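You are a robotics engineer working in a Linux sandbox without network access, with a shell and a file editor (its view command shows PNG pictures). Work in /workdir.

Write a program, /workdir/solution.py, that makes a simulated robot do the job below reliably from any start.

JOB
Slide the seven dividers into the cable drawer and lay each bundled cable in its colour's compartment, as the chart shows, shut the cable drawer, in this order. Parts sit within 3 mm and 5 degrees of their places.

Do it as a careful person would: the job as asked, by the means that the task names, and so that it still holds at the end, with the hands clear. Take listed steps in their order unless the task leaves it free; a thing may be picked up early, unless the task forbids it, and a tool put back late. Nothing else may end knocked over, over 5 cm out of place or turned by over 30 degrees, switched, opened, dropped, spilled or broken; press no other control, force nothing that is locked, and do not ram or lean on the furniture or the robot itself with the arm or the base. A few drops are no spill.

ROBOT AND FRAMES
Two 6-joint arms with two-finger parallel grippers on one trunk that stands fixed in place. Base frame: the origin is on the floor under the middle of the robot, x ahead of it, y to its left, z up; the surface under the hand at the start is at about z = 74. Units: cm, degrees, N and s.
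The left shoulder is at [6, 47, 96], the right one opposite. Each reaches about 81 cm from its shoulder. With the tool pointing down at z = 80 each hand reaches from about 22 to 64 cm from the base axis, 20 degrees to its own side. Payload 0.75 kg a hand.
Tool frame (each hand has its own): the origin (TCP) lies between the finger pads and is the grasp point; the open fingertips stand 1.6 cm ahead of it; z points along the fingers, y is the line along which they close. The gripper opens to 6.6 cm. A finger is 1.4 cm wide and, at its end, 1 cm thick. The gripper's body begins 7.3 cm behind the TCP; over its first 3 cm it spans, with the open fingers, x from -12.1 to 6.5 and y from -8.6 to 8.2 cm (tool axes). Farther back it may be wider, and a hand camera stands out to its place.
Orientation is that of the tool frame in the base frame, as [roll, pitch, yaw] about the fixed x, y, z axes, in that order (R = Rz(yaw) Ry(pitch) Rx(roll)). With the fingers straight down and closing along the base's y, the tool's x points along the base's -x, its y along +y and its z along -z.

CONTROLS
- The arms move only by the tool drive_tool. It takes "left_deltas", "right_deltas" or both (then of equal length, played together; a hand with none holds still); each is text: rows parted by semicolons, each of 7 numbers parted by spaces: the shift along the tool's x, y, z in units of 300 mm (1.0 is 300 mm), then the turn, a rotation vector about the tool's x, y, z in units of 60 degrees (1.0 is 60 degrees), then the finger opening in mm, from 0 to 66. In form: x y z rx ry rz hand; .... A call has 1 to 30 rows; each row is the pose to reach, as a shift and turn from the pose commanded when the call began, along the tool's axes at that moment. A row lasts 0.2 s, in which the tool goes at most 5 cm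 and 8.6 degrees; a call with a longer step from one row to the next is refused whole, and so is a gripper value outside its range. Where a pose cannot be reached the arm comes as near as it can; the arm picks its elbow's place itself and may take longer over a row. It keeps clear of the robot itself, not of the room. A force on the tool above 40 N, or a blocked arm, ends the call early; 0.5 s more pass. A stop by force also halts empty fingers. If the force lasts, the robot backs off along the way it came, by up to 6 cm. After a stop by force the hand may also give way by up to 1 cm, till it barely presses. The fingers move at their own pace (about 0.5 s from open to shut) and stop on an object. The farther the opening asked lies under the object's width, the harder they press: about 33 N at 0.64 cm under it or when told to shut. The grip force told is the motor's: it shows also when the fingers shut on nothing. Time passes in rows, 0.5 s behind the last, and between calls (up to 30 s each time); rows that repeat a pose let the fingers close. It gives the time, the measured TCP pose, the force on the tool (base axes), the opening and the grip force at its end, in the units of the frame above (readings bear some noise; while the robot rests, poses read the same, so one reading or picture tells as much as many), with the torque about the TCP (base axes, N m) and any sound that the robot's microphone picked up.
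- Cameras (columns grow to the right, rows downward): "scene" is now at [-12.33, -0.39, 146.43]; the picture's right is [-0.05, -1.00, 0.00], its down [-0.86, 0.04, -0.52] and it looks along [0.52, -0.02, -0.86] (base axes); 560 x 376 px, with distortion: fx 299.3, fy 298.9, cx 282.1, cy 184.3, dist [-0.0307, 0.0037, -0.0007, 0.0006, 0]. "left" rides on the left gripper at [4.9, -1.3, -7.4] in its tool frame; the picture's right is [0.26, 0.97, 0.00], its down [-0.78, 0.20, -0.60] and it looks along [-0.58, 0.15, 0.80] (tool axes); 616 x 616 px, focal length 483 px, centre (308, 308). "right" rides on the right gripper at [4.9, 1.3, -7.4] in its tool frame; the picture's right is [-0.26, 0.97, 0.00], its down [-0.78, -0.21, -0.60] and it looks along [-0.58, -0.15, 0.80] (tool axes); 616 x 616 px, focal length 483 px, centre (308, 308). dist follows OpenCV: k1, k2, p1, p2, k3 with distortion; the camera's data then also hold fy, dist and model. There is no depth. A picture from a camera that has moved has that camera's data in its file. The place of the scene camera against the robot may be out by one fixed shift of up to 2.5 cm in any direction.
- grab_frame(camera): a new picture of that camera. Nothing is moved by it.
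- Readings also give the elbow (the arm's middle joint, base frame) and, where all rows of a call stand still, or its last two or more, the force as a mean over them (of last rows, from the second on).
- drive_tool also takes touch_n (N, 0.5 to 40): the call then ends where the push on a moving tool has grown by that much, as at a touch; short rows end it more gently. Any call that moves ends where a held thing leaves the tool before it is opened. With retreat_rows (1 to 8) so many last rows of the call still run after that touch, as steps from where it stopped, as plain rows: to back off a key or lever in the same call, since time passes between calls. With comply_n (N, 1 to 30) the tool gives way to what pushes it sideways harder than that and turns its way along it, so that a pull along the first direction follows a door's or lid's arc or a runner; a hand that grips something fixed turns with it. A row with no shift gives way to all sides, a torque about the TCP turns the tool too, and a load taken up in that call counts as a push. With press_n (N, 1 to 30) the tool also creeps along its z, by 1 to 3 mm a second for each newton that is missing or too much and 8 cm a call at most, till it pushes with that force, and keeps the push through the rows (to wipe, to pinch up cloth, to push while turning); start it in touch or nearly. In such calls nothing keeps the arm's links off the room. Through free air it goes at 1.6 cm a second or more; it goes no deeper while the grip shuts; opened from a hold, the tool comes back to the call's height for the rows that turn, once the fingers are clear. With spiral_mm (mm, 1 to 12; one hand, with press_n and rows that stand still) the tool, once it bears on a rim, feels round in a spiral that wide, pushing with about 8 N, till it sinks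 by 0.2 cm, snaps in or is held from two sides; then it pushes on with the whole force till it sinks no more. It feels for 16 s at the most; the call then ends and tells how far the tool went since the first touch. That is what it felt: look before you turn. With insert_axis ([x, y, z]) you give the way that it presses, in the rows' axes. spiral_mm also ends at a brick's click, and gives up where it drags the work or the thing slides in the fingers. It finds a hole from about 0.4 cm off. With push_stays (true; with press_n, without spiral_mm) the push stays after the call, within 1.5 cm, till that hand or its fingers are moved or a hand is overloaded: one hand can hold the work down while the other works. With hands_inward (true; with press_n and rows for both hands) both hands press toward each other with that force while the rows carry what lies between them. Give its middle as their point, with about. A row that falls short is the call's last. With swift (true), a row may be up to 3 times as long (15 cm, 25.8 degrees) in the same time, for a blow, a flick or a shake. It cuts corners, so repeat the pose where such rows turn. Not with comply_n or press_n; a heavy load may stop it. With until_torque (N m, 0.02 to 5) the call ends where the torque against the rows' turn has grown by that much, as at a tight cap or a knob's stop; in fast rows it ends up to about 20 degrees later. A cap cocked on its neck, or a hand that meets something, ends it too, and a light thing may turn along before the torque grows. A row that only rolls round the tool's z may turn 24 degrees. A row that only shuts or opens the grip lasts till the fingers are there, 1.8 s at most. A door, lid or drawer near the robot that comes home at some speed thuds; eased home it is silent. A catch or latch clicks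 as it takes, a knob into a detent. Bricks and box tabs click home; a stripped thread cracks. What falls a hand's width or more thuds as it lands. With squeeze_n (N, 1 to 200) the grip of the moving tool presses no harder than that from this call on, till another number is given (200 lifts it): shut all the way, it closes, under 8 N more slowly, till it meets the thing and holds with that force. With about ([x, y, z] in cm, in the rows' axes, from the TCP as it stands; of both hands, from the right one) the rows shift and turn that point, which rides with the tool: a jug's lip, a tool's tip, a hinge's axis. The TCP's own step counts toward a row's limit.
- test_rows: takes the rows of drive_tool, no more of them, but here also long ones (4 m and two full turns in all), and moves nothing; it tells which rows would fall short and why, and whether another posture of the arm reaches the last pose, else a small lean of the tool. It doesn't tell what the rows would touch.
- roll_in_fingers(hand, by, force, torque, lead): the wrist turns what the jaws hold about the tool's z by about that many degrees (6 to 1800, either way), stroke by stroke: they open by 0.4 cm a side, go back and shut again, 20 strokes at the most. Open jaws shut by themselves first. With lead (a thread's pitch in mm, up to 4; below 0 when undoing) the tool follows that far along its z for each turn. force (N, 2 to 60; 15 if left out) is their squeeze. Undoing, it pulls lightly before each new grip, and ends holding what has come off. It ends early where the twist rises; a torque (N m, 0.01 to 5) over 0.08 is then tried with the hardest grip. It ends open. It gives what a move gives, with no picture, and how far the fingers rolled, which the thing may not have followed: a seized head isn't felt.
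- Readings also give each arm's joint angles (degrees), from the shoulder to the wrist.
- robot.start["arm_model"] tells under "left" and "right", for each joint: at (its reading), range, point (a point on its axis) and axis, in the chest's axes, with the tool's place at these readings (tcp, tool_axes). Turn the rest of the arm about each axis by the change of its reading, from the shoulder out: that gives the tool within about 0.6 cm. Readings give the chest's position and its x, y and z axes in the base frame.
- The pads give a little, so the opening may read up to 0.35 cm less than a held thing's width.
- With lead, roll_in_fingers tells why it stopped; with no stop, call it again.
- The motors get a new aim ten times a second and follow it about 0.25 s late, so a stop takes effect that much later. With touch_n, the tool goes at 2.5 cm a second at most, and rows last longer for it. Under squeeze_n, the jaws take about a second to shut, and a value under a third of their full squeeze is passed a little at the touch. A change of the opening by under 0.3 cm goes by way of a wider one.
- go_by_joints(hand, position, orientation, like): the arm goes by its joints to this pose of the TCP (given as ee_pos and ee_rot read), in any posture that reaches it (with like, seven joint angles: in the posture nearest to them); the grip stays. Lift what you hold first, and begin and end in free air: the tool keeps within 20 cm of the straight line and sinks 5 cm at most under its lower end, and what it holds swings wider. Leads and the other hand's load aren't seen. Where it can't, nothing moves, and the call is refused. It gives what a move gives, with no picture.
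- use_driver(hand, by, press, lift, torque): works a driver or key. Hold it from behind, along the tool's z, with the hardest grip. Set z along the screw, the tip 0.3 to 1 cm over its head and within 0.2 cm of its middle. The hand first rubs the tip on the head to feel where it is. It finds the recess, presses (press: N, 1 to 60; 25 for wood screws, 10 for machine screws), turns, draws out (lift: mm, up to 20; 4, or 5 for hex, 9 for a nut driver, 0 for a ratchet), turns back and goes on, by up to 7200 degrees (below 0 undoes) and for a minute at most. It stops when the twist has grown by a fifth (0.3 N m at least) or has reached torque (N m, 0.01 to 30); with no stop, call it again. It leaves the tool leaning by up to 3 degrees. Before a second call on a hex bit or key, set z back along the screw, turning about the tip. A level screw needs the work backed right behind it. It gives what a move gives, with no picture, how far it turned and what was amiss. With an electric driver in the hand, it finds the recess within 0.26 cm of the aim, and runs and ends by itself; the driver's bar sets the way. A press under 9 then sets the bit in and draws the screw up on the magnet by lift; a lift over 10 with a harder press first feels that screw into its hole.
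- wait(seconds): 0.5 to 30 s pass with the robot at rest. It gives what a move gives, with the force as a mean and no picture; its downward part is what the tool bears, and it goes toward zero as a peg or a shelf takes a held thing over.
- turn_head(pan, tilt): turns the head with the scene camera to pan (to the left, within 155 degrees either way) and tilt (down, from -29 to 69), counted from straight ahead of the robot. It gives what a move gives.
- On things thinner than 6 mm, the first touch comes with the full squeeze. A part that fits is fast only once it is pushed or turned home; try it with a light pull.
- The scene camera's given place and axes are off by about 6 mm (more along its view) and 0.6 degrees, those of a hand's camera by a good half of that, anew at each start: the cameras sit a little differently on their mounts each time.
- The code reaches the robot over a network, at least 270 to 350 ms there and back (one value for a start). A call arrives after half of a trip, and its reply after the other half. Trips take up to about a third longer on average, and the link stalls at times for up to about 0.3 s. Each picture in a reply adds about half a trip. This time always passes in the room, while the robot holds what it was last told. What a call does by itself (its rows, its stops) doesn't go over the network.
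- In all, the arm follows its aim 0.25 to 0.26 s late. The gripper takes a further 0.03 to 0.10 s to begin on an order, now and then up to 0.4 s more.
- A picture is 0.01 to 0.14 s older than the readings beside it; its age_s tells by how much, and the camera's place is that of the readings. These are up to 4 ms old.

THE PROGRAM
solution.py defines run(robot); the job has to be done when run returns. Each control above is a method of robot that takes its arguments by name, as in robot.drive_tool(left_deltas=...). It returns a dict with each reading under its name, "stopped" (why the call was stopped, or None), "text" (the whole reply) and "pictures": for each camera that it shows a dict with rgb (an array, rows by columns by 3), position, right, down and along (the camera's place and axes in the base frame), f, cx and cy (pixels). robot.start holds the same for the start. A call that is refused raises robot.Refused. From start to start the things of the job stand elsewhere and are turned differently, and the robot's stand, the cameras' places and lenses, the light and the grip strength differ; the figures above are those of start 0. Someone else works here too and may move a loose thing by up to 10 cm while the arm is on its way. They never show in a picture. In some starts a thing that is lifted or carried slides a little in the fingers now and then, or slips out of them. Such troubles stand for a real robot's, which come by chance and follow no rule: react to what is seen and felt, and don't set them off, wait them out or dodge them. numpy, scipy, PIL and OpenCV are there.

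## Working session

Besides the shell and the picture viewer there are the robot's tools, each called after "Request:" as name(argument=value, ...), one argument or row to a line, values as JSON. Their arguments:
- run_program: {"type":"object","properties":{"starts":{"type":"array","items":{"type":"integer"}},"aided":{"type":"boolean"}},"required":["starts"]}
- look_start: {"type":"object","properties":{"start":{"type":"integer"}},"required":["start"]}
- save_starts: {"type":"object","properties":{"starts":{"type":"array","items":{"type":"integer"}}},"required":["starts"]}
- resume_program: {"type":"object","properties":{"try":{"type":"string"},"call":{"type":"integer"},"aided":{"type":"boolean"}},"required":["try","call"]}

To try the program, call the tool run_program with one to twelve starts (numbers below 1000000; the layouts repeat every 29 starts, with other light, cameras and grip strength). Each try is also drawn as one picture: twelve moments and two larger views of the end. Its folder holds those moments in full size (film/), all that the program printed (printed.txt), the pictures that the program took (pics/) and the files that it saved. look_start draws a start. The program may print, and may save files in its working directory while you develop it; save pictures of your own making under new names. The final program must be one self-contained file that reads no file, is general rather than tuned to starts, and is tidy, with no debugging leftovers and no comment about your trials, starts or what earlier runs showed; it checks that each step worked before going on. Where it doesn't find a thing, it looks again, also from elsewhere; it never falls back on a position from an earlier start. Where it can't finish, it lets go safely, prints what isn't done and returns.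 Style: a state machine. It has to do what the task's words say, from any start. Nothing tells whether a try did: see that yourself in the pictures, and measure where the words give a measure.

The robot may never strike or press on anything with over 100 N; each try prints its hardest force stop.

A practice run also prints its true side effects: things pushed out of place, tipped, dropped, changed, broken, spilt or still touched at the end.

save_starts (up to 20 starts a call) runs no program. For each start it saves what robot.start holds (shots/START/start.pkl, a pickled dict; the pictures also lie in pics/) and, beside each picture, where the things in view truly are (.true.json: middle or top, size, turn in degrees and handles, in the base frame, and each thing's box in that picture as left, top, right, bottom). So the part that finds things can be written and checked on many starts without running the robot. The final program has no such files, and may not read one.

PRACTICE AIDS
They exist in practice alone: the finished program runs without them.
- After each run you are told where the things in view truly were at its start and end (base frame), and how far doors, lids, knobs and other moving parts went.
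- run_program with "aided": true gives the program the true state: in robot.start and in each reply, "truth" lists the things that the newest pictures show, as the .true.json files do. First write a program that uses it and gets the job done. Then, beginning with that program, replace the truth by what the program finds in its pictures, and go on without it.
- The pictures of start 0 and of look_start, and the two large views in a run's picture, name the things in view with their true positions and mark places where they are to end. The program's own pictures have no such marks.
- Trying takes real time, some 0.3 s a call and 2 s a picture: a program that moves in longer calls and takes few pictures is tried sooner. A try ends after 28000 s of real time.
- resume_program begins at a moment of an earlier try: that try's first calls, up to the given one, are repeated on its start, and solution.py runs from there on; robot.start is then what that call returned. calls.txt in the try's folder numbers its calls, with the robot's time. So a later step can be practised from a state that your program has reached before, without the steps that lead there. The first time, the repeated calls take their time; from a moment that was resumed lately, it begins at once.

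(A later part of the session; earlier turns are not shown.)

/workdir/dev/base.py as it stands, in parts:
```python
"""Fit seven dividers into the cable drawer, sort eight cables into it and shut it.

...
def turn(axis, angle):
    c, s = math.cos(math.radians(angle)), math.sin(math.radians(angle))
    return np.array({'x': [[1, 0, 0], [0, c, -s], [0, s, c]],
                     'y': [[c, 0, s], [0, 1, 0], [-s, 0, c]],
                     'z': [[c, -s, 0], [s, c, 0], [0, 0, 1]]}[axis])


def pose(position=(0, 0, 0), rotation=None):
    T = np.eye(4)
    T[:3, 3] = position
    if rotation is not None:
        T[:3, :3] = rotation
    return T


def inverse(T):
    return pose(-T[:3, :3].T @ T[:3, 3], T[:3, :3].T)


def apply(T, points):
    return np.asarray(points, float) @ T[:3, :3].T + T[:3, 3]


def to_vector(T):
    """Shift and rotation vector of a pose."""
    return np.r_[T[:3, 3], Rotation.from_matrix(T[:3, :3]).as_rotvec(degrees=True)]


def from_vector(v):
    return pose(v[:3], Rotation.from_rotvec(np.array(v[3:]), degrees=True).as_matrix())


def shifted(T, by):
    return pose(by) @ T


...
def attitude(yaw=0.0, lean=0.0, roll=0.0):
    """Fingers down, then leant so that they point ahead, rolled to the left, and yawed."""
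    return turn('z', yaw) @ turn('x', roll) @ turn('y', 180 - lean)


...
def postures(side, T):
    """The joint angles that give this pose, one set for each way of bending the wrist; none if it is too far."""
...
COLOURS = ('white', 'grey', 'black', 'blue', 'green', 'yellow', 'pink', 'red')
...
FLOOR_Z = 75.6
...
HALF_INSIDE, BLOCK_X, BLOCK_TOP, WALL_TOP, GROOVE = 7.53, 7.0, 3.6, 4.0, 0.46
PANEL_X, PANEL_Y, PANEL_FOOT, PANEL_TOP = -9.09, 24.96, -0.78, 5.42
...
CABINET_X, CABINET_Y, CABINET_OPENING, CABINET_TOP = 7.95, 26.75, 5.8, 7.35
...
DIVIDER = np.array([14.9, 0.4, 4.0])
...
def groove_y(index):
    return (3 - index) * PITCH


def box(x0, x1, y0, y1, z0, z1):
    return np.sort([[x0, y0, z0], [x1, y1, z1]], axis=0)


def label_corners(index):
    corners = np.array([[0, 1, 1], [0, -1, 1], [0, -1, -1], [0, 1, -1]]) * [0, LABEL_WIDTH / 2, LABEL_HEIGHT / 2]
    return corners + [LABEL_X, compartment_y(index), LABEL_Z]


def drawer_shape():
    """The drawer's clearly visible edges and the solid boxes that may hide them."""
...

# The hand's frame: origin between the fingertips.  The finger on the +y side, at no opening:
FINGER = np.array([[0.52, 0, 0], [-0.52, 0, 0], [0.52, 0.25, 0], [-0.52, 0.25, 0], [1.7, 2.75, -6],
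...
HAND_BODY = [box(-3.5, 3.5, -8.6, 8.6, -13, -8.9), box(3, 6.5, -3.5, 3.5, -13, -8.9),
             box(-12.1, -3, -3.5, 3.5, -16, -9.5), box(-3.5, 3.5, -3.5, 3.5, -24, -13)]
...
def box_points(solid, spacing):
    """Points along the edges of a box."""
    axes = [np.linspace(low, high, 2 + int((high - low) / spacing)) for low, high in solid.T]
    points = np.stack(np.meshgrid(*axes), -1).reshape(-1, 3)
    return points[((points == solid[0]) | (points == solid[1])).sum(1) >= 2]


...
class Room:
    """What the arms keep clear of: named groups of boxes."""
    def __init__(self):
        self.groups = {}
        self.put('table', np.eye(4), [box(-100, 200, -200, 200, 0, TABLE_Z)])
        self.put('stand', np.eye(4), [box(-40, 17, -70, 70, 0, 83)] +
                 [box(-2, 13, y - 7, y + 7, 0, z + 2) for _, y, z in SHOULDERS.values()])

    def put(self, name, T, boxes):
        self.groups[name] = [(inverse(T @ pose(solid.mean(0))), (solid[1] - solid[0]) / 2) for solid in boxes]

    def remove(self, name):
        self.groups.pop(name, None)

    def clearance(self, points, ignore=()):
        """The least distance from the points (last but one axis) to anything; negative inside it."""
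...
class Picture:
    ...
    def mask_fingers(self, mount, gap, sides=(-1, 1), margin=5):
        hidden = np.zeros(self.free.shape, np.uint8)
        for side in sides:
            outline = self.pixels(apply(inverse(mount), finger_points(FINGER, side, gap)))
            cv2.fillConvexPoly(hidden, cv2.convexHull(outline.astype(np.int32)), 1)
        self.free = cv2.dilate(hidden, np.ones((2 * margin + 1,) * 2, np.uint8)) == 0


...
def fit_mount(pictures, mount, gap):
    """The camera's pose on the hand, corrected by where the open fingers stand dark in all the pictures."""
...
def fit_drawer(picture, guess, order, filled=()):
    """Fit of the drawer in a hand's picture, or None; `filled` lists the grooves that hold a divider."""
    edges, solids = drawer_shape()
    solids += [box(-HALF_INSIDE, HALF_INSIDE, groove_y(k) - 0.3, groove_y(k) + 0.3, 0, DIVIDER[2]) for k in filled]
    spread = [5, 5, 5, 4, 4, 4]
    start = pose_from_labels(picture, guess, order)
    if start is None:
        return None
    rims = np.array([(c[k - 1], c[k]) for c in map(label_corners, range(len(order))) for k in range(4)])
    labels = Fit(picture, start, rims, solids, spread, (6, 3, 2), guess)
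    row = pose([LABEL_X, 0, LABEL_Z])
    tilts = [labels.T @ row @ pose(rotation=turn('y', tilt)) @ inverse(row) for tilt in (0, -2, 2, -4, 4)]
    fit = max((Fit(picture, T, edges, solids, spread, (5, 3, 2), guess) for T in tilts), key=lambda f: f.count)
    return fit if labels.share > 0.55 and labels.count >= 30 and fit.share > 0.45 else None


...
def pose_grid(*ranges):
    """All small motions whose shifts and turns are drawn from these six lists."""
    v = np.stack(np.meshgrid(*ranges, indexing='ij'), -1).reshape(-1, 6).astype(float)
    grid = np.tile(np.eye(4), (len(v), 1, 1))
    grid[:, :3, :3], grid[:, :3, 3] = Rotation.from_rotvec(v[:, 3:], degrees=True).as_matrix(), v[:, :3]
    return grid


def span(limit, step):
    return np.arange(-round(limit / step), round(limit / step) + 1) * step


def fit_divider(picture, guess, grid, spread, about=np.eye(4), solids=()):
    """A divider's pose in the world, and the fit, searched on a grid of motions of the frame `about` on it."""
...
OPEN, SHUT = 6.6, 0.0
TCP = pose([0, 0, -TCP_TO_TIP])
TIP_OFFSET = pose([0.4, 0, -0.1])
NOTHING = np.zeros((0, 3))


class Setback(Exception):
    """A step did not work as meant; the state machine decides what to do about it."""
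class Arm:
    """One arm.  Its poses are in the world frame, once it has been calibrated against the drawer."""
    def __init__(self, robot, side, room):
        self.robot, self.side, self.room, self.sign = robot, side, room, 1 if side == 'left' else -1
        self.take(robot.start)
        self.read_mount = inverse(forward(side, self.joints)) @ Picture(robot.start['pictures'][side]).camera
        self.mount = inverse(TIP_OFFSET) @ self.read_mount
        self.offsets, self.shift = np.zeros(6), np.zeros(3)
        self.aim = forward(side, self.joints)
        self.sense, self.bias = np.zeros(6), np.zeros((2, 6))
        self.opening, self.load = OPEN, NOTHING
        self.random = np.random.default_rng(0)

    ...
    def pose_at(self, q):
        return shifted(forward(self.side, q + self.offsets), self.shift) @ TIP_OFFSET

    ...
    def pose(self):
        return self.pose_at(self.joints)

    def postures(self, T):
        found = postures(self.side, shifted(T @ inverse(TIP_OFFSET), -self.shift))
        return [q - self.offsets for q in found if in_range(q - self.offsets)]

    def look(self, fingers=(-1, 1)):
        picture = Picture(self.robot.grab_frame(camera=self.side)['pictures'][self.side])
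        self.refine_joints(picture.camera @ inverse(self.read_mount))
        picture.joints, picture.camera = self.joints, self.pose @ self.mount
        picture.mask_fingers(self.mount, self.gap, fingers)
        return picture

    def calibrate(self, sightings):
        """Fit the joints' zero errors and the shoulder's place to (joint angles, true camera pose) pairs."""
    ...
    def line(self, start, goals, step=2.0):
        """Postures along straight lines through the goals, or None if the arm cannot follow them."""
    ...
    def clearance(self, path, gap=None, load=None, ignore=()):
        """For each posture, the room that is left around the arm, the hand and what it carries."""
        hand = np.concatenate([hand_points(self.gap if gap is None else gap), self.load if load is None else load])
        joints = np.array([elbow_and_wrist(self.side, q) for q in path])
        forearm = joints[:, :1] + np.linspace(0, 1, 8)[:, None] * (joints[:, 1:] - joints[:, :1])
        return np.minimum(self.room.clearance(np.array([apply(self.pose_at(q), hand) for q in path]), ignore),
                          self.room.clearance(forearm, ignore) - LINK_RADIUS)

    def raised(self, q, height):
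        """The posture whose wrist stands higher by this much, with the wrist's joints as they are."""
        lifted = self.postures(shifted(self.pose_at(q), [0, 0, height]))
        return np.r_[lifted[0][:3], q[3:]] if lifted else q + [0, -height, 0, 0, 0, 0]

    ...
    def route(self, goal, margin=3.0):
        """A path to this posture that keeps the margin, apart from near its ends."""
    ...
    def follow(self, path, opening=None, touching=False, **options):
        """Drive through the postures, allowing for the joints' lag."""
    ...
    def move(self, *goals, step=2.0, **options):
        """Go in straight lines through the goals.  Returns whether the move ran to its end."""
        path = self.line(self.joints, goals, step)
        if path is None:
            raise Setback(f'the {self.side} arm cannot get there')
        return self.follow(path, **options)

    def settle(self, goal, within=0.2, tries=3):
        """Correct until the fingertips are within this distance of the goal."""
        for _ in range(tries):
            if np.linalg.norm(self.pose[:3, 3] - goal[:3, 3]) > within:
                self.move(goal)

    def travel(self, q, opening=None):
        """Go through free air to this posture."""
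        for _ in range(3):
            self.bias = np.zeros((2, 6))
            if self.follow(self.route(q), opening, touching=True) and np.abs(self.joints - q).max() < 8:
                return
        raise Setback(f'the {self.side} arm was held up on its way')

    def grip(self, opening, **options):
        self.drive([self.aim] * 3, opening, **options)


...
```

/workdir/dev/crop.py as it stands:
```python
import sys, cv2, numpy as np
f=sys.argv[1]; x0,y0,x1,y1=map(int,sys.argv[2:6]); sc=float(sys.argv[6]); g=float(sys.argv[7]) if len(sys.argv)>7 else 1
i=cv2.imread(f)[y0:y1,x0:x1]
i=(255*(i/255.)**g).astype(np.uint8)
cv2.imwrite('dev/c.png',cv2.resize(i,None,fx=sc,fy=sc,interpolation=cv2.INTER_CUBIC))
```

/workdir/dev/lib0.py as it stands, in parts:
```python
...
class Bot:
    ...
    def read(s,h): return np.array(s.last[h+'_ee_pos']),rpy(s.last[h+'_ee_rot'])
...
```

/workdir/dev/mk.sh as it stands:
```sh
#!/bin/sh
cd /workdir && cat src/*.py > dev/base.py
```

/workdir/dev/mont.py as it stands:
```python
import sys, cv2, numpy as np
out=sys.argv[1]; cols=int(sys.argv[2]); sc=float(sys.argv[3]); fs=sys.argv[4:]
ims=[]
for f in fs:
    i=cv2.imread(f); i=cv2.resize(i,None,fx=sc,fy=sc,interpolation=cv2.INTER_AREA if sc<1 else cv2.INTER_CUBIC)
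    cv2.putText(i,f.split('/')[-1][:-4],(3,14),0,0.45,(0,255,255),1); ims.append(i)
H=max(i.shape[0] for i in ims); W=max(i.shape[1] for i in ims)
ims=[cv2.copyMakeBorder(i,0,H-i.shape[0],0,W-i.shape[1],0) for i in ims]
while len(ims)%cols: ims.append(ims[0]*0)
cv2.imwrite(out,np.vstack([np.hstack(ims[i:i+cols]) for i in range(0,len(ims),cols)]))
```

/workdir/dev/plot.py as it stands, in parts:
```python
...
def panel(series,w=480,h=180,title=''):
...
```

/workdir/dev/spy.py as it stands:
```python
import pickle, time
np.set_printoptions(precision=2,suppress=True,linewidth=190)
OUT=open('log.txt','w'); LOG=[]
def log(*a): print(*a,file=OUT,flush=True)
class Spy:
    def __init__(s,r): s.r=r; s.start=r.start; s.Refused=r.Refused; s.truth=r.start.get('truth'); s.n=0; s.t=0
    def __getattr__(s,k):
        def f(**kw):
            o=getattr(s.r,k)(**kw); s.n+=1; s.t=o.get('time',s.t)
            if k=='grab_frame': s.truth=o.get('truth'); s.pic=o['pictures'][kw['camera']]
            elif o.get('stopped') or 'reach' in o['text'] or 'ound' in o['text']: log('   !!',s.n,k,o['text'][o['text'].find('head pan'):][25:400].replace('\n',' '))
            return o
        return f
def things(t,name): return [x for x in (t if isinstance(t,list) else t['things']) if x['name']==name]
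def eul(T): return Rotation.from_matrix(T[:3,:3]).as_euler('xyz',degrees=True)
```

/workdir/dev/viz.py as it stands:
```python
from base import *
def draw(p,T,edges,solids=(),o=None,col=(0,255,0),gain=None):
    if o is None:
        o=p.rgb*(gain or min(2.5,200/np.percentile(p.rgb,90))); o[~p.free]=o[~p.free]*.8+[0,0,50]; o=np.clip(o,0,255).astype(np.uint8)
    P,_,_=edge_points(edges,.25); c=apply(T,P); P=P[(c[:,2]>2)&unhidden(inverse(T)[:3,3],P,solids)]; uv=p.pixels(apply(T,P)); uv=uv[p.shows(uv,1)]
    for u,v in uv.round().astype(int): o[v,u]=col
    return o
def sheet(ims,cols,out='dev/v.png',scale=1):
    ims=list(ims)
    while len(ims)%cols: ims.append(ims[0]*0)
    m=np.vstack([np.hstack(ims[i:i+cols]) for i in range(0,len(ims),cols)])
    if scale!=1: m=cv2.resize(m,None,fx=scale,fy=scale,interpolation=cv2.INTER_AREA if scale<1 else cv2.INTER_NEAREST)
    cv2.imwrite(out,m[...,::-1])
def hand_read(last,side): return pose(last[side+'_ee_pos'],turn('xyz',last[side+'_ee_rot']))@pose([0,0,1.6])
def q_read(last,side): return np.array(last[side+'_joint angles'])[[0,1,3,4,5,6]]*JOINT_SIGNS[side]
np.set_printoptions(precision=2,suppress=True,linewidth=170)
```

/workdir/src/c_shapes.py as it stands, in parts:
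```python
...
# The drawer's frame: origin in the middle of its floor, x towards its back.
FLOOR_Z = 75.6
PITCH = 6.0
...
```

View /workdir/dev/m.png

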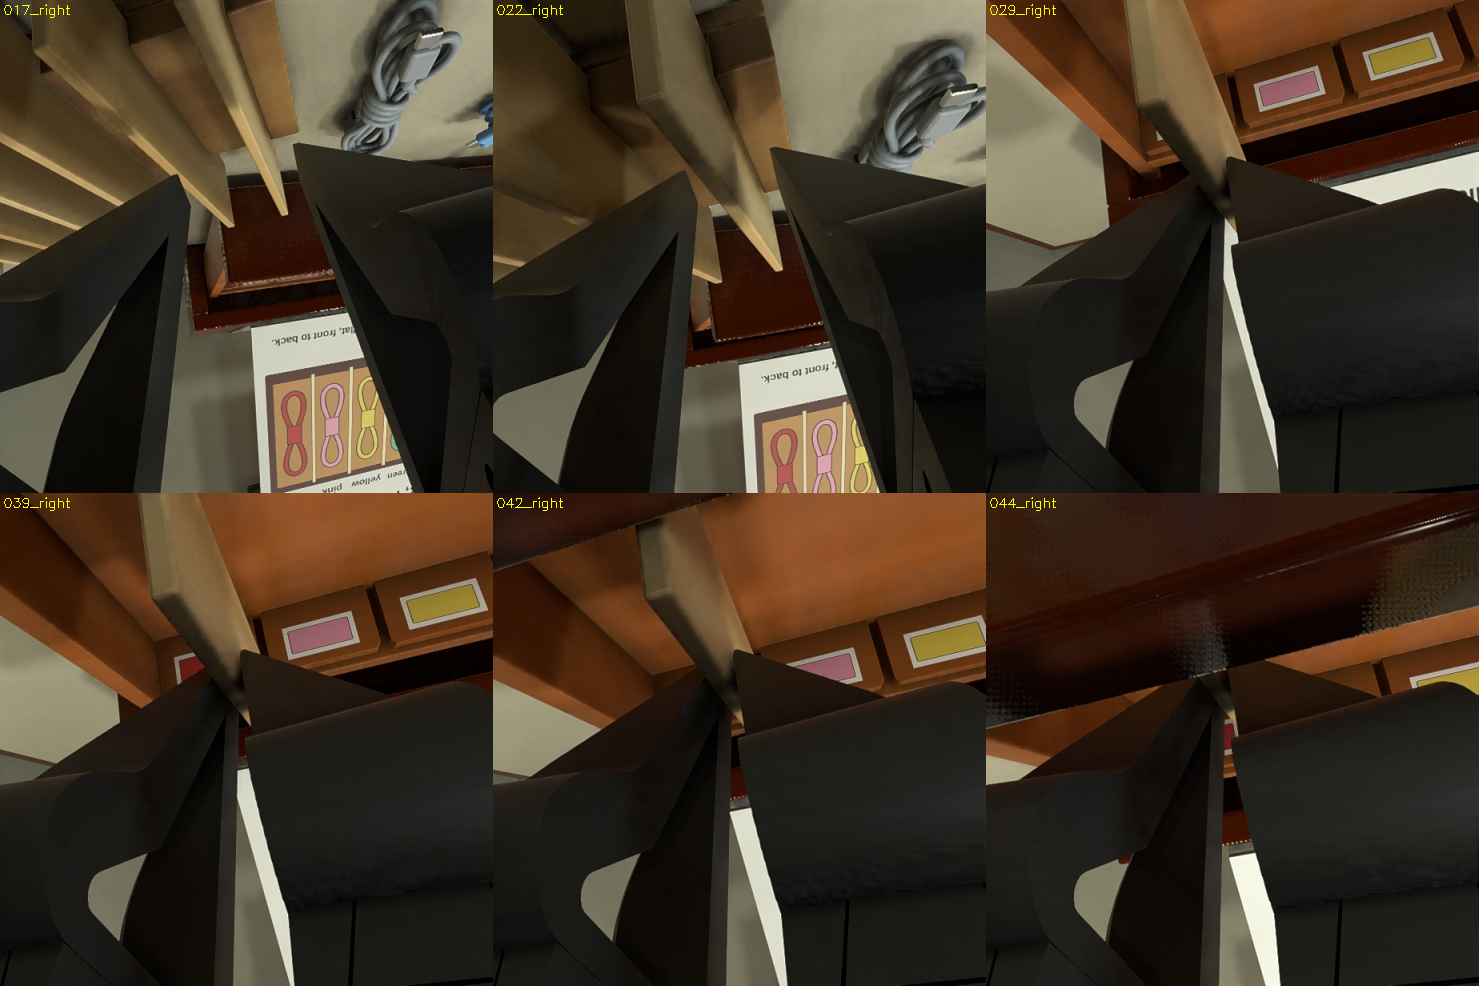

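```bash
cd /workdir; sed -i 's/^FLOOR_Z = 75.6/FLOOR_Z = 75.8/' src/c_shapes.py; sh dev/mk.sh; cat > dev/lay.py <<'EOF'
from viz import *
import json
def truth(s):
    th={}
    for cam in ('scene','left','right'):
        for t in json.load(open(f'/workdir/shots/{s}/pics/000_{cam}.true.json'))['things']: th[(t['name'],tuple(t['centre']))]=t
    return list(th.values())
def things(t,name): return [x for x in t if x['name']==name]
if __name__=='__main__':
  for s in range(29):
    t=truth(s); d=things(t,'cable drawer')[0]['centre']; r=sorted(things(t,'divider'),key=lambda t:-t['centre'][1])
    print(s,'D',d[:2],'n',len(r),'rack',r[0]['centre'][:2],r[-1]['centre'][:2],round(r[0]['yaw']+90),'cables',len(things(t,'bundled cable')))
EOF
cd dev; python lay.py
```

```text
0 D [53.4, -6.5] n 7 rack [35.3, -31.3] [42.4, -48.4] 22 cables 8
1 D [53.4, -16.5] n 7 rack [40.6, -40.8] [33.1, -57.8] -24 cables 8
2 D [53.4, -6.5] n 7 rack [36.4, -31.4] [39.1, -49.8] 8 cables 8
3 D [58.4, 8.5] n 7 rack [38.2, -16.9] [41.0, -35.3] 9 cables 8
4 D [58.4, -11.5] n 7 rack [36.8, -29.1] [39.1, -47.5] 7 cables 8
5 D [58.4, 8.5] n 7 rack [41.2, -15.8] [37.1, -34.0] -13 cables 8
6 D [58.4, 8.5] n 7 rack [38.3, -15.4] [40.8, -33.9] 8 cables 8
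7 D [53.4, -6.5] n 7 rack [34.9, -30.5] [38.0, -48.9] 9 cables 8
8 D [53.4, 3.5] n 7 rack [36.3, -20.0] [34.1, -38.5] -7 cables 8
9 D [53.4, -6.5] n 7 rack [38.9, -31.1] [36.5, -49.6] -8 cables 8
10 D [53.4, 3.5] n 7 rack [32.4, -19.3] [40.4, -36.1] 25 cables 8
11 D [53.4, 13.5] n 7 rack [36.1, -10.2] [40.0, -28.4] 12 cables 8
12 D [58.4, -11.5] n 7 rack [42.0, -35.0] [48.8, -52.3] 22 cables 8
13 D [58.4, -11.5] n 7 rack [42.4, -36.9] [44.1, -55.4] 5 cables 8
14 D [53.4, -6.5] n 7 rack [36.3, -28.4] [37.1, -46.9] 3 cables 8
15 D [53.4, 13.5] n 7 rack [33.3, -8.2] [41.6, -24.8] 26 cables 8
16 D [53.4, -6.5] n 7 rack [33.5, -21.6] [38.4, -39.6] 15 cables 8
17 D [53.4, -6.5] n 7 rack [40.4, -32.1] [32.3, -48.8] -26 cables 8
18 D [53.4, -6.5] n 7 rack [34.4, -27.3] [37.0, -45.8] 8 cables 8
19 D [53.4, 3.5] n 7 rack [38.6, -17.7] [34.9, -36.0] -12 cables 8
20 D [53.4, 8.5] n 7 rack [36.9, -15.2] [35.3, -33.7] -5 cables 8
21 D [53.4, -6.5] n 7 rack [32.7, -26.9] [35.5, -45.3] 9 cables 8
22 D [53.4, -6.5] n 7 rack [35.9, -29.8] [36.1, -48.4] 0 cables 8
23 D [53.4, 3.5] n 7 rack [37.7, -18.7] [42.8, -36.6] 16 cables 8
24 D [58.4, 8.5] n 7 rack [40.5, -14.4] [45.7, -32.2] 16 cables 8
25 D [53.4, -6.5] n 7 rack [35.4, -29.4] [38.2, -47.8] 9 cables 8
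26 D [53.4, 3.5] n 7 rack [34.1, -19.8] [36.5, -38.3] 7 cables 8
27 D [58.4, -11.5] n 7 rack [41.7, -36.4] [47.1, -54.2] 17 cables 8
28 D [53.4, -6.5] n 7 rack [36.5, -32.7] [43.6, -49.9] 22 cables 8
```

```bash
cd /workdir; cat > dev/x_probe.py <<'EOF'
def best(a,T): return min(a.postures(T),key=lambda q:abs(q[3])+.3*abs(q[5]))
def test(robot,a,Ts):
    rows=[to_vector(inverse(a.aim@TCP)@T@TCP)/np.repeat([30,60],3) for T in Ts]
    return robot.r.test_rows(**{a.side+'_deltas':';'.join(' '.join('%.5f'%x for x in r)+' 4' for r in rows)})['text'][:200]
def run(robot):
    robot=Spy(robot); room=Room(); room.put('drawer',pose([60.2,8.5,75.8]),drawer_shape()[1]+[box(CABINET_X+1,CABINET_X+18,-22,22,0,40)])
    L,R=Arm(robot,'left',room),Arm(robot,'right',room); L.travel(best(L,pose([22,45,104],attitude())))
    for y,yaw in ((-27,9),(-48,-26)):
      for lean in (30,40,45,50):
        R.travel(best(R,pose([38,y,84],attitude(yaw,lean))),.4)
        log('stand',y,lean,test(robot,R,[pose([36-.5*k,y,77.5],attitude(yaw,lean)) for k in range(1,30)]))
    for z in (88,94):
     for x in (32,40):
      try:
        R.travel(best(R,pose([x,-6,z],attitude(90,40)))); L.travel(best(L,pose([x,9,z],attitude(-90,40))),2.0); log(x,z,R.joints,L.joints)
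      except Exception as e: log(x,z,e)
    R.travel(best(R,pose([36,-6,90],attitude(90,40)))); L.travel(best(L,pose([36,9,90],attitude(-90,40))),2.0)
    for lean in (35,40,45,50):
        R.move(pose([36,-6,90],attitude(90,lean))); log(R.read[:3,3],eul(R.read))
        log('hands',lean,test(robot,L,[pose([36,R.read[1,3]+12-.33*k,R.read[2,3]],attitude(-90,40)) for k in range(1,30)]))
    R.move(pose([36,-3,90],attitude(90,45))); L.move(pose([36,5,90],attitude(-90,40))); robot.turn_head(pan=0,tilt=50); robot.grab_frame(camera='scene'); L.look(); R.look()
EOF
cat dev/base.py dev/spy.py dev/x_probe.py > solution.py
```

```text
(no output)
```

Request:
run_program(
  starts=[3],
  aided=true,
)

```text
start 3: the program ran to its end; ended at 68 s after 41 calls; force stops 0; side effects: none; picture: runs/012_start3/film.png
truly, at the start (base frame, cm): divider middle [38.2, -16.9, 76.6], turned -81.0 degrees; divider middle [38.6, -19.9, 76.6], turned -81.0 degrees; divider middle [39.1, -23.0, 76.6], turned -81.0 degrees; divider middle [39.6, -26.1, 76.6], turned -81.0 degrees; divider middle [40.0, -29.1, 76.6], turned -81.0 degrees; divider middle [40.5, -32.2, 76.6], turned -81.0 degrees; divider middle [41.0, -35.3, 76.6], turned -81.0 degrees; bundled cable middle [40.1, 3.8, 75.1], turned -90.0 degrees; bundled cable middle [43.0, -10.2, 75.1], turned -2.0 degrees; bundled cable middle [40.2, 54.4, 75.1], turned -166.0 degrees; bundled cable middle [30.7, -5.8, 75.1], turned -84.0 degrees; bundled cable middle [46.2, 17.8, 75.1], turned 0.0 degrees; bundled cable middle [38.9, 40.3, 75.1], turned -14.0 degrees; bundled cable middle [33.8, 16.6, 75.1], turned 176.0 degrees; bundled cable middle [43.3, 30.2, 75.1], turned -36.0 degrees; cable drawer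 middle [58.4, 8.5, 77.1], slid to 17.0 (shut 0.0, open 17.0)
truly, at the end (base frame, cm): divider middle [38.2, -16.9, 76.6], turned -81.0 degrees; divider middle [38.6, -19.9, 76.6], turned -81.0 degrees; divider middle [39.1, -23.0, 76.6], turned -81.0 degrees; divider middle [39.6, -26.1, 76.6], turned -81.0 degrees; divider middle [40.0, -29.1, 76.6], turned -81.0 degrees; divider middle [40.5, -32.2, 76.6], turned -81.0 degrees; divider middle [41.0, -35.3, 76.6], turned -81.0 degrees; bundled cable middle [40.1, 3.8, 75.1], turned -90.0 degrees; bundled cable middle [43.0, -10.2, 75.1], turned -2.0 degrees; bundled cable middle [40.2, 54.4, 75.1], turned -166.0 degrees; bundled cable middle [30.7, -5.8, 75.1], turned -84.0 degrees; bundled cable middle [46.2, 17.8, 75.1], turned 0.0 degrees; bundled cable middle [38.9, 40.3, 75.1], turned -14.0 degrees; bundled cable middle [33.8, 16.6, 75.1], turned 176.0 degrees; bundled cable middle [43.3, 30.2, 75.1], turned -36.0 degrees; cable drawer middle [58.4, 8.5, 77.1], slid to 17.0 (shut 0.0, open 17.0)
truly, parts that move: cable drawer slides from 0 (shut) to 170 (open) mm: 170 at the start, 170 to 170 on the way, 170 at the end
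```

```bash
cd /workdir; cat runs/012_start3/log.txt; ls runs/012_start3/pics | grep png
```

```text
stand -27 30 right hand would fall short: row 17, 18, 19, 20, 21, 22, 23, 24, 25, 26, 27, 28, 29 (row 17: the arm would meet the robot's body; short by 0.6 cm and 0.0 degrees; no clear posture reaches the last pos
stand -27 40 right hand would fall short: row 15, 16, 17, 18, 19, 20, 21, 22, 23, 24, 25, 26, 27, 28, 29 (row 15: the arm would meet the robot's body; short by 0.4 cm and 0.0 degrees; no clear posture reaches the 
stand -27 45 right hand would fall short: row 15, 16, 17, 18, 19, 20, 21, 22, 23, 24, 25, 26, 27, 28, 29 (row 15: the arm would meet the robot's body; short by 0.6 cm and 0.0 degrees; no clear posture reaches the 
stand -27 50 right hand would fall short: row 14, 15, 16, 17, 18, 19, 20, 21, 22, 23, 24, 25, 26, 27, 28, 29 (row 14: the arm would meet the robot's body; short by 0.3 cm and 0.0 degrees; no clear posture reaches 
stand -48 30 right hand would fall short: row 17, 18, 19, 20, 21, 22, 23, 24, 25, 26, 27, 28, 29 (row 17: the arm would meet the robot's body; short by 0.6 cm and 0.0 degrees; no clear posture reaches the last pos
stand -48 40 right hand would fall short: row 13, 14, 15, 16, 17, 18, 19, 20, 21, 22, 23, 24, 25, 26, 27, 28, 29 (row 13: the arm would meet the robot's body; short by 0.5 cm and 0.0 degrees; no clear posture reac
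stand -48 45 right hand would fall short: row 12, 13, 14, 15, 16, 17, 18, 19, 20, 21, 22, 23, 24, 25, 26, 27, 28, 29 (row 12: the arm would meet the robot's body; short by 0.6 cm and 0.0 degrees; no clear posture 
stand -48 50 right hand would fall short: row 10, 11, 12, 13, 14, 15, 16, 17, 18, 19, 20, 21, 22, 23, 24, 25, 26, 27, 28, 29 (row 10: the arm would meet the robot's body; short by 0.6 cm and 0.0 degrees; no clear 
32 88 [ 46.71  15.4  111.44  54.12  32.77 -85.02] [-43.3   12.63 116.42 -56.59  33.73  90.91]
40 88 [ 38.75  24.69  96.06  49.33  41.9  -84.33] [-35.65  22.   101.06 -50.47  42.27  88.72]
32 94 [ 46.55   9.48 106.75  44.14  39.98 -72.73] [-43.68   6.01 111.58 -44.55  40.54  75.71]
40 94 [ 38.83  19.12  92.27  42.47  48.06 -74.52] [-35.72  16.43  96.82 -43.32  48.62  78.63]
[36.17 -5.43 91.1 ] [-179.1   35.8  -89.4]
hands 35 every row is in reach
[36.16 -5.42 90.6 ] [-179.8   40.5  -90.1]
hands 40 every row is in reach
[36.07 -5.56 90.36] [179.9  45.3 -90. ]
hands 45 every row is in reach
[35.92 -5.65 90.36] [179.9  50.3 -90.2]
hands 50 every row is in reach
000_left.png
000_right.png
000_scene.png
049_scene.png
050_left.png
051_right.png
```

```bash
cd /workdir; P=runs/012_start3/pics; python dev/crop.py $P/049_scene.png 140 60 420 300 2.567 0.6; python dev/mont.py dev/m.png 3 0.8 dev/c.png $P/050_left.png $P/051_right.png
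```

```text
(no output)
```

View /workdir/dev/m.png

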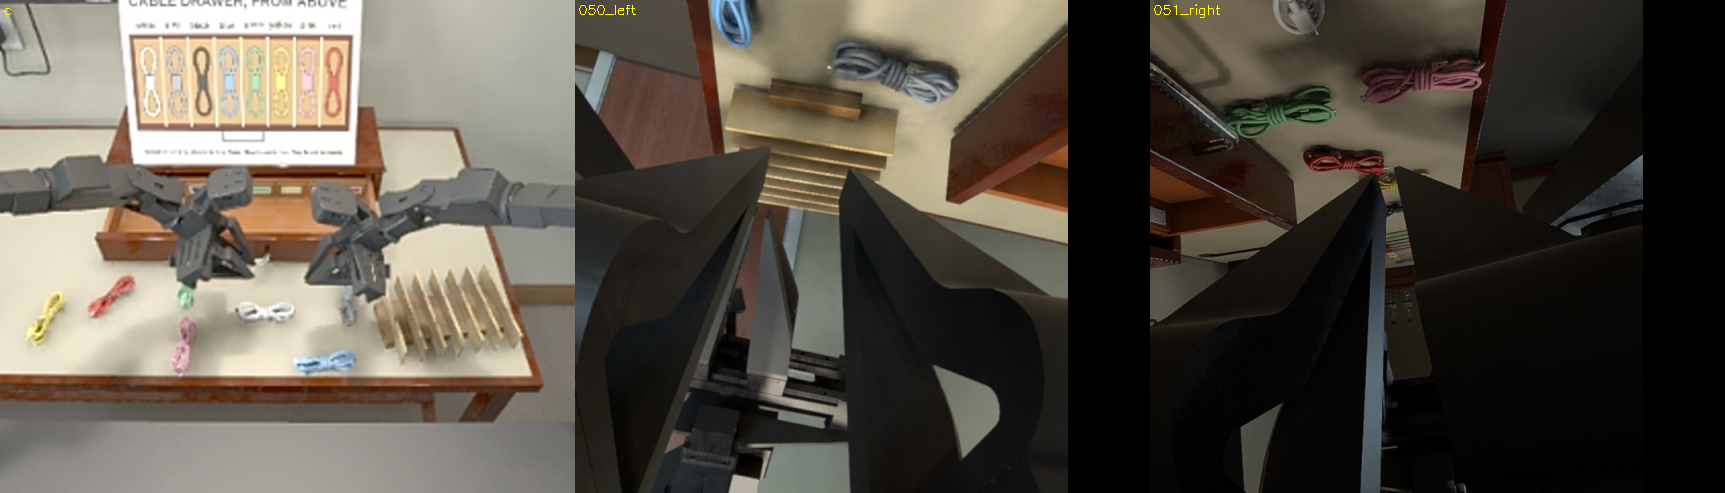

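```bash
cd /workdir; python - <<'EOF'
s=open('src/g_arm.py').read()
s=s.replace('''    def raised(self, q, height):''','''    def posture_for(self, goals, margin=0.0, **shape):
        """The handiest posture at the first goal from which the arm gets through the others, or None."""
        for q in sorted(self.postures(goals[0]), key=lambda q: abs(q[3]) + 0.3 * abs(q[5])):
            path = self.line(q, goals)
            if path and min(p[2] for p in path) > STRETCHED and self.clearance(path, **shape).min() > margin:
                return q
        return None

    def raised(self, q, height):''')
s=s.replace('''NOTHING = np.zeros((0, 3))
''','''NOTHING = np.zeros((0, 3))
STRETCHED = 27
''')
s=s.replace('''        for _ in range(3):
            self.bias = np.zeros((2, 6))
            if self.follow(self.route(q), opening, touching=True) and np.abs(self.joints - q).max() < 8:
                return
''','''        if q is None:
            raise Setback(f'the {self.side} arm cannot get there')
        for _ in range(3):
            self.bias = np.zeros((2, 6))
            finished = self.follow(self.route(q), opening, touching=True)
            if finished and (np.abs(self.joints - q) < [5, 5, 5, 30, 8, 30]).all():
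                return
            log('   travel off', self.joints, q)  #dbg
''')
open('src/g_arm.py','w').write(s)
s=open('src/c_z_room.py').read()
s=s.replace('box(-40, 17, -70, 70, 0, 83)','box(-40, 17.9, -70, 70, 0, 83)')
open('src/c_z_room.py','w').write(s)
EOF
cat > src/h_dividers.py <<'EOF'
# ------------------------------------------------------------------ handling dividers

def divider_grip(from_end, lean, depth):
    """A hand's pose on a divider: over its top edge, leaning back over its near end."""
    return pose([from_end - DIVIDER[0] / 2, 0, DIVIDER[2] / 2 - depth], attitude(0, lean))


FITTING_GRIPS = (divider_grip(5.0, 40, 1.2), divider_grip(4.7, 45, 0.85), divider_grip(5.6, 36, 1.2))
GIVING_GRIPS = (divider_grip(3.3, 48, 1.2), divider_grip(4.4, 52, 1.2))
DIVIDER_BOX = np.array([-DIVIDER / 2, DIVIDER / 2])
DIVIDER_FEET = np.array([[-1, 0, -1], [1, 0, -1]]) * DIVIDER / 2
STAND_OFF = pose([0, 0, -3.5])
END_FOR_END = pose(rotation=turn('z', 180))

WIDE_SEARCH = pose_grid(span(1.5, 0.3), span(1.3, 0.1), span(0.6, 0.3), [0], [0], span(3, 1))
CLOSE_SEARCH = pose_grid(span(0.6, 0.2), span(0.3, 0.05), span(0.4, 0.2), [0], [0], span(1, 1))
HELD_SEARCH = pose_grid(span(0.5, 0.1), [0], span(0.5, 0.1), span(1.5, 0.75), span(6, 1.5), [0])
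SLIPPED_SEARCH = pose_grid(span(1.6, 0.2), [0], span(1.6, 0.2), span(1.5, 1.5), span(26, 2), [0])


def in_groove(groove, x=0.0, z=0.0):
    """A divider's pose in the drawer's frame, with its far end a trifle low."""
    return pose([x, groove_y(groove), z + DIVIDER[2] / 2], turn('y', 0.6))


def fitting_posture(arm, drawer, groove, held):
    """The posture above a groove from which the arm can lower a divider, held so, into it; or None."""
    goals = [drawer @ in_groove(groove, x, z) @ inverse(held) for x, z in ((-0.6, 7), (0.2, 6.1), (0, 0))]
    return arm.posture_for(goals, -0.1, gap=DIVIDER[1], load=NOTHING, ignore=('dividers',))


def taking_posture(arm, divider, grip):
    """The posture from which the arm can look at a divider, take it with this grip and lift it; or None."""
    goals = [divider @ grip @ STAND_OFF, divider @ grip, shifted(divider @ grip, [0, 0, 5])]
    return arm.posture_for(goals, gap=1.8, load=NOTHING, ignore=('rack',))


def holds_divider(arm):
    return 0.1 < arm.gap < 0.7


def take_divider(arm, guess, grip, spread):
    """From its stand-off, find the divider and close on it.  Returns its pose in the hand."""
    divider = guess
    for search, opening in ((WIDE_SEARCH, 1.8), (CLOSE_SEARCH, None)):
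        divider, fit = fit_divider(arm.look(), divider, search, spread)
        log('  take', arm.robot.n, to_vector(inverse(guess) @ divider), fit.count, round(fit.share, 2), 'hand', to_vector(inverse(divider @ grip) @ arm.pose))  #dbg
        if fit.count < 100 or fit.share < 0.5:
            raise Setback('no divider is where it was expected')
        if opening:
            arm.move(divider @ grip @ pose([0, 0, -1]), divider @ grip, opening=opening, step=1)
        arm.settle(divider @ grip, 0.2, 2)
    arm.grip(SHUT)
    if not holds_divider(arm):
        raise Setback('the fingers missed the divider')
    in_plane = to_vector(grip @ inverse(arm.pose) @ divider) * [1, 0, 1, 0, 1, 0]
    return inverse(grip) @ from_vector(in_plane)


def see_held_divider(arm, picture, held):
    """Where the divider now sits in the hand, as the picture shows it."""
    if not holds_divider(arm):
        raise Setback('the divider has left the fingers')
    picture.mask_fingers(arm.mount, arm.gap, (-arm.sign,))
    for search in (HELD_SEARCH, SLIPPED_SEARCH):
        divider, fit = fit_divider(picture, arm.pose @ held, search, [1, 0.05, 1, 1.5, 3, 0.4], inverse(held))
        log('     held', to_vector(inverse(held) @ inverse(arm.pose) @ divider), fit.count, round(fit.share, 2))  #dbg
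        if fit.count > 80 and fit.share > 0.6:
            return inverse(arm.pose) @ divider
    raise Setback('the divider cannot be made out in the fingers')


class Insertion:
    """Steers a held divider into its groove by sight."""

    def __init__(self, arm, drawer, groove, order, filled):
        self.arm, self.drawer, self.groove, self.order, self.filled = arm, drawer, groove, order, filled

    def goal(self, x, z):
        return self.drawer @ in_groove(self.groove, x, z) @ inverse(self.arm.held)

    def sight(self, drawer_too=True):
        """Look afresh.  Returns the divider's near and far foot, measured from the middle of the groove."""
        arm, picture = self.arm, self.arm.look()
        fit = drawer_too and fit_drawer(picture, inverse(picture.camera) @ self.drawer, self.order, self.filled)
        if fit:
            self.drawer = picture.camera @ fit.T
        arm.held = see_held_divider(arm, picture, arm.held)
        feet = apply(inverse(self.drawer) @ arm.pose @ arm.held, DIVIDER_FEET) - [0, groove_y(self.groove), 0]
        log('    sight', arm.robot.n, feet[0], feet[1], fit and fit.count, 'true', true_divider(arm, self.groove), 'F', arm.force)  #dbg
        return feet

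    def steer(self, x, z, good):
        for _ in range(6):
            self.arm.move(self.goal(x, z), step=0.5)
            if good(self.sight()):
                return
        raise Setback('the divider does not come to rest above its groove')

    def run(self):
        """Pass the front panel's top, line up, and go down with the near end drawn against the panel."""
        self.sight()
        self.steer(0.2, 6.1, lambda feet: -7.42 < feet[0, 0] < -6.95 and np.abs(feet[:, 1]).max() < 0.3)
        for _ in range(4):
            self.steer(0.1, 4.6, lambda feet: np.abs(feet[:, 1]).max() < 0.12 and feet[:, 2].max() < 5.3)
            self.arm.move(self.goal(-0.25, 4.4), self.goal(-0.25, 2.4), step=0.25, touching=True)
            if self.sight(drawer_too=False)[:, 2].max() < 3.1:
                self.arm.move(self.goal(-0.1, -0.1), step=0.4, touching=True)
                return
        raise Setback('the divider does not enter its groove')


def seat_of(picture, drawer, groove, filled):
    """How high the near and the far foot of the divider in this groove stand; None if none shows there."""
    seat = pose([0, groove_y(groove), DIVIDER[2] / 2])
    solids = [solid - seat[:3, 3] for solid in drawer_shape()[1] + divider_solids(set(filled) - {groove})]
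    search = pose_grid([0], span(0.1, 0.1), np.arange(-0.2, 2.5, 0.1), [0], span(4, 0.8), [0])
    divider, fit = fit_divider(picture, drawer @ seat, search, [0.1, 0.05, 2, 0.5, 4, 0.2], solids=solids)
    feet = apply(inverse(drawer) @ divider, DIVIDER_FEET)
    log('    seat', groove, feet[0], feet[1], fit.count, round(fit.share, 2))  #dbg
    return feet[:, 2] if fit.count > 80 and fit.share > 0.5 else None


EOF
python - <<'EOF'
s=open('/workdir/src/e_drawer.py').read()
s=s.replace("    solids += [box(-HALF_INSIDE, HALF_INSIDE, groove_y(k) - 0.3, groove_y(k) + 0.3, 0, DIVIDER[2]) for k in filled]\n","    solids += divider_solids(filled)\n")
open('/workdir/src/e_drawer.py','w').write(s)
s=open('/workdir/src/c_shapes.py').read()
s=s.replace('''def label_corners''','''def divider_solids(grooves):
    return [box(-HALF_INSIDE, HALF_INSIDE, groove_y(k) - 0.25, groove_y(k) + 0.25, 0, DIVIDER[2]) for k in grooves]


def label_corners''')
s=s.replace('''# The hand's frame''','''HANDLE = box(-13.1, PANEL_X, -6.5, 6.5, 3.0, 4.2)
CABINET = box(CABINET_X, CABINET_X + 20, -CABINET_Y, CABINET_Y, -2, CABINET_TOP)
CHART = box(CABINET_X + 1, CABINET_X + 20, -23, 23, 0, 42)


# The hand's frame''')
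open('/workdir/src/c_shapes.py','w').write(s)
s=open('/workdir/src/g_arm.py').read()
s=s.replace("self.opening, self.load = OPEN, NOTHING","self.opening, self.load, self.held = OPEN, NOTHING, None")
open('/workdir/src/g_arm.py','w').write(s)
EOF
cat >> dev/spy.py <<'EOF'
def true_divider(arm,k):
    r=arm.robot
    if not r.truth: return None
    p=np.array([r.D0[0]+1.8,r.D0[1]+groove_y(k),FLOOR_Z+2]); c=things(r.truth,'divider')
    if not c: return None
    t=min(c,key=lambda x:np.linalg.norm(x['centre']-p)); return np.r_[t['centre']-p,t['yaw']%180-90,t['foot_top_z'][1]-t['foot_top_z'][0]-4]
EOF
cat > dev/x_ins.py <<'EOF'
def nearest_view(arm,position,yaw,lean):
    for k in range(20):
        T=pose(np.array(position)+k*np.array([-.5,arm.sign*1.,0]),attitude(yaw,lean)); q=arm.posture_for([T],2)
        if q is not None: return q
def run(robot):
    robot=Spy(robot); robot.D0=Dc=things(robot.truth,'cable drawer')[0]['centre']; D=pose([Dc[0]+1.8,Dc[1],FLOOR_Z])
    rack=sorted(things(robot.truth,'divider'),key=lambda t:-t['centre'][1])
    room=Room(); room.put('drawer',D,drawer_shape()[1]+[HANDLE,CABINET,CHART])
    room.put('rack',pose(rack[3]['centre'],turn('z',rack[3]['yaw']+90)),[box(-7.5,7.5,-11,11,-3,2)])
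    for i,t in enumerate(things(robot.truth,'bundled cable')): room.put('c%d'%i,pose(t['centre'],turn('z',t['yaw'])),[box(-5.1,5.1,-1.5,1.5,-1.2,1.2)])
    L,R=Arm(robot,'left',room),Arm(robot,'right',room)
    park=lambda a: a.travel(a.posture_for([pose([24,45*a.sign,104],attitude())]))
    park(R)
    for a in (L,R):
        P=[]; s=a.sign
        for d,yaw,lean in (([-16,18*s,16],0,10),([-14,26*s,14],-45*s,15),([-10,3*s,12],0,30)):
            a.travel(nearest_view(a,D[:3,3]+d,yaw,lean)); P.append(a.look())
        a.mount=fit_mount(P,a.mount,a.gap); S=[]
        for p in P:
            p.mask_fingers(a.mount,a.gap); f=fit_drawer(p,inverse(a.pose_at(p.joints)@a.mount)@D,COLOURS)
            if f: S.append((p.joints,D@inverse(f.T)))
        a.calibrate(S); log('cal',len(S),a.offsets,a.shift,a.mount[:3,3],np.abs([to_vector(inverse(a.pose_at(q)@a.mount)@c) for q,c in S]).max(0))
        if a is L: park(L)
    filled=[]; plans={}
    for k in range(7):
        plans[k]=next(((a,g) for a in (R,L) for g in FITTING_GRIPS if fitting_posture(a,D,k,inverse(g)) is not None),None)
    log({k:(v[0].side,[i for i,g in enumerate(FITTING_GRIPS) if g is v[1]]) for k,v in plans.items() if v})
    for t in rack:
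        G=pose(t['centre'],turn('z',t['yaw']+90))
        opts=[(k,g) for k in range(7) if k not in filled for g in ([plans[k][1]] if plans[k][0] is R else GIVING_GRIPS)]
        k,g=next((k,g) for k,g in opts if taking_posture(R,G,g) is not None); a,grip=plans[k]
        log('divider',t['centre'],'to',k,a.side,robot.n,robot.t)
        R.travel(taking_posture(R,G,g),3.0); R.held=take_divider(R,G,g,[3,2,.4,1.5,.7,4]); R.move(shifted(R.pose,[0,0,2.5]),shifted(R.pose,[0,0,5.5]),step=1.2)
        R.load=apply(R.held,box_points(DIVIDER_BOX,2))
        if a is L:
            H=pose([35,0,85],turn('z',90)); R.travel(R.posture_for([H@inverse(R.held)])); R.held=see_held_divider(R,R.look(),R.held); R.move(H@inverse(R.held))
            room.put('giver',R.pose,HAND_BODY); G=R.pose@R.held@END_FOR_END; room.put('given',G,[DIVIDER_BOX])
            L.travel(L.posture_for([G@grip@STAND_OFF,G@grip],gap=1.8,ignore=('given',)),3.0); L.held=take_divider(L,G,grip,[3,2,2,1.5,1.5,2])
            R.grip(2.5); R.load=NOTHING; R.move(R.pose@pose([0,0,-4]),R.pose@pose([0,0,-4])@pose([-1,0,-4])); L.load=apply(L.held,box_points(DIVIDER_BOX,2))
            room.remove('giver'); room.remove('given'); room.put('taker',L.pose,HAND_BODY); R.travel(R.posture_for([pose([32,-36,92],attitude(15,45))])); room.remove('taker')
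        a.travel(fitting_posture(a,D,k,a.held)); ins=Insertion(a,D,k,COLOURS,filled); ins.run()
        a.grip(2.0); a.load=NOTHING; a.move(a.pose@pose([0,0,-1.5]),shifted(a.pose,[-2,0,5])); filled.append(k); room.put('dividers',D,divider_solids(filled))
        a.travel(nearest_view(a,D[:3,3]+[-7,groove_y(k)+a.sign*(7 if abs(groove_y(k)+a.sign*7)<22 else 5),11],0,20),OPEN); p=a.look(); f=fit_drawer(p,inverse(p.camera)@D,COLOURS,filled)
        log('  end',robot.n,f and f.count,f and seat_of(p,p.camera@f.T,k,filled),true_divider(a,k))
        if a is L: park(L)
EOF
sh dev/mk.sh; cat dev/base.py dev/spy.py dev/x_ins.py > solution.py
```

```text
(no output)
```

Request:
run_program(
  starts=[0],
  aided=true,
)

```text
start 0: the program crashed; ended at 52 s after 24 calls; force stops 0; side effects: divider is still touched; picture: runs/013_start0/film.png
truly, at the start (base frame, cm): divider middle [35.3, -31.3, 76.6], turned -68.0 degrees; divider middle [36.5, -34.1, 76.6], turned -68.0 degrees; divider middle [37.7, -37.0, 76.6], turned -68.0 degrees; divider middle [38.9, -39.9, 76.6], turned -68.0 degrees; divider middle [40.1, -42.7, 76.6], turned -68.0 degrees; divider middle [41.2, -45.6, 76.6], turned -68.0 degrees; divider middle [42.4, -48.4, 76.6], turned -68.0 degrees; bundled cable middle [43.8, -2.3, 75.1], turned 103.0 degrees; bundled cable middle [37.0, -24.3, 75.1], turned 7.0 degrees; bundled cable middle [33.8, 38.1, 75.1], turned -102.0 degrees; bundled cable middle [36.1, -15.2, 75.1], turned 168.0 degrees; bundled cable middle [36.0, 8.8, 75.1], turned -168.0 degrees; bundled cable middle [42.5, 22.7, 75.1], turned -152.0 degrees; bundled cable middle [29.9, -2.6, 75.1], turned -70.0 degrees; bundled cable middle [45.7, 41.1,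 75.1], turned 167.0 degrees; cable drawer middle [53.4, -6.5, 77.1], slid to 17.0 (shut 0.0, open 17.0)
truly, at the end (base frame, cm): divider middle [35.4, -31.0, 82.5], turned -67.0 degrees; divider middle [36.5, -34.1, 76.6], turned -68.0 degrees; divider middle [37.7, -37.0, 76.6], turned -68.0 degrees; divider middle [38.9, -39.8, 76.6], turned -68.0 degrees; divider middle [40.1, -42.7, 76.6], turned -68.0 degrees; divider middle [41.2, -45.6, 76.6], turned -68.0 degrees; divider middle [42.4, -48.4, 76.6], turned -68.0 degrees; bundled cable middle [43.8, -2.3, 75.1], turned 103.0 degrees; bundled cable middle [37.0, -24.3, 75.1], turned 7.0 degrees; bundled cable middle [33.8, 38.1, 75.1], turned -102.0 degrees; bundled cable middle [36.1, -15.2, 75.1], turned 168.0 degrees; bundled cable middle [36.0, 8.8, 75.1], turned -168.0 degrees; bundled cable middle [42.5, 22.7, 75.1], turned -152.0 degrees; bundled cable middle [29.9, -2.6, 75.1], turned -70.0 degrees; bundled cable middle [45.7, 41.1, 75.1], turned 167.0 degrees; cable drawer middle [53.4, -6.5, 77.1], slid to 17.0 (shut 0.0, open 17.0)
truly, parts that move: cable drawer slides from 0 (shut) to 170 (open) mm: 170 at the start, 170 to 170 on the way, 170 at the end
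Traceback (most recent call last):
  File "solution.py", line 930, in run
    a.travel(fitting_posture(a,D,k,a.held)); ins=Insertion(a,D,k,COLOURS,filled); ins.run()
    ~~~~~~~~^^^^^^^^^^^^^^^^^^^^^^^^^^^^^^^
  File "solution.py", line 726, in travel
    finished = self.follow(self.route(q), opening, touching=True)
                           ~~~~~~~~~~^^^
  File "solution.py", line 663, in route
    raise Setback(f'the {self.side} arm finds no free way')
<run_path>.Setback: the right arm finds no free way
```

```bash
cd /workdir; grep -v "  held" runs/013_start0/log.txt | cut -c1-200
```

```text
cal 3 [-1.2   0.19 -0.1   3.74  2.71  2.78] [ 0.88 -0.2  -0.03] [ 4.11 -1.21 -8.76] [0.1  0.17 0.1  0.51 0.11 0.2 ]
cal 3 [ 0.4   0.1  -0.05 -1.92 -1.18 -3.9 ] [-0.52  0.32 -0.08] [ 4.25  1.46 -9.06] [0.17 0.06 0.15 0.15 0.29 0.04]
{0: ('left', [0]), 1: ('left', [0]), 2: ('right', [0]), 3: ('right', [0]), 4: ('right', [0]), 5: ('right', [0]), 6: ('right', [0])}
divider [35.3, -31.3, 76.6] to 2 right 14 31.8
  take 16 [ 0.23  0.27 -0.07 -0.05  0.42  0.19] 334 0.88 hand [-0.64 -0.16 -3.71  0.03 -1.95  0.57]
  take 20 [ 1.35  0.13 -0.28 -0.19 -0.29  0.45] 357 0.87 hand [ 0.49  0.29 -0.86 -0.48  0.29  0.02]
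```

```bash
cd /workdir; P=runs/013_start0/pics; ls $P | grep png; cat runs/013_start0/calls.txt | tail -11; python dev/mont.py dev/m.png 2 1 $(ls $P/*right.png | tail -2)
```

```text
000_left.png
000_right.png
000_scene.png
003_left.png
006_left.png
008_left.png
012_right.png
015_right.png
017_right.png
020_right.png
025_right.png
14 32.2 s grab_frame
15 37.8 s drive_tool
16 38.2 s grab_frame
17 41.3 s drive_tool
18 42.6 s drive_tool
19 44.0 s drive_tool
20 44.4 s grab_frame
21 46.2 s drive_tool
22 47.5 s drive_tool
23 49.2 s drive_tool
24 51.6 s drive_tool
```

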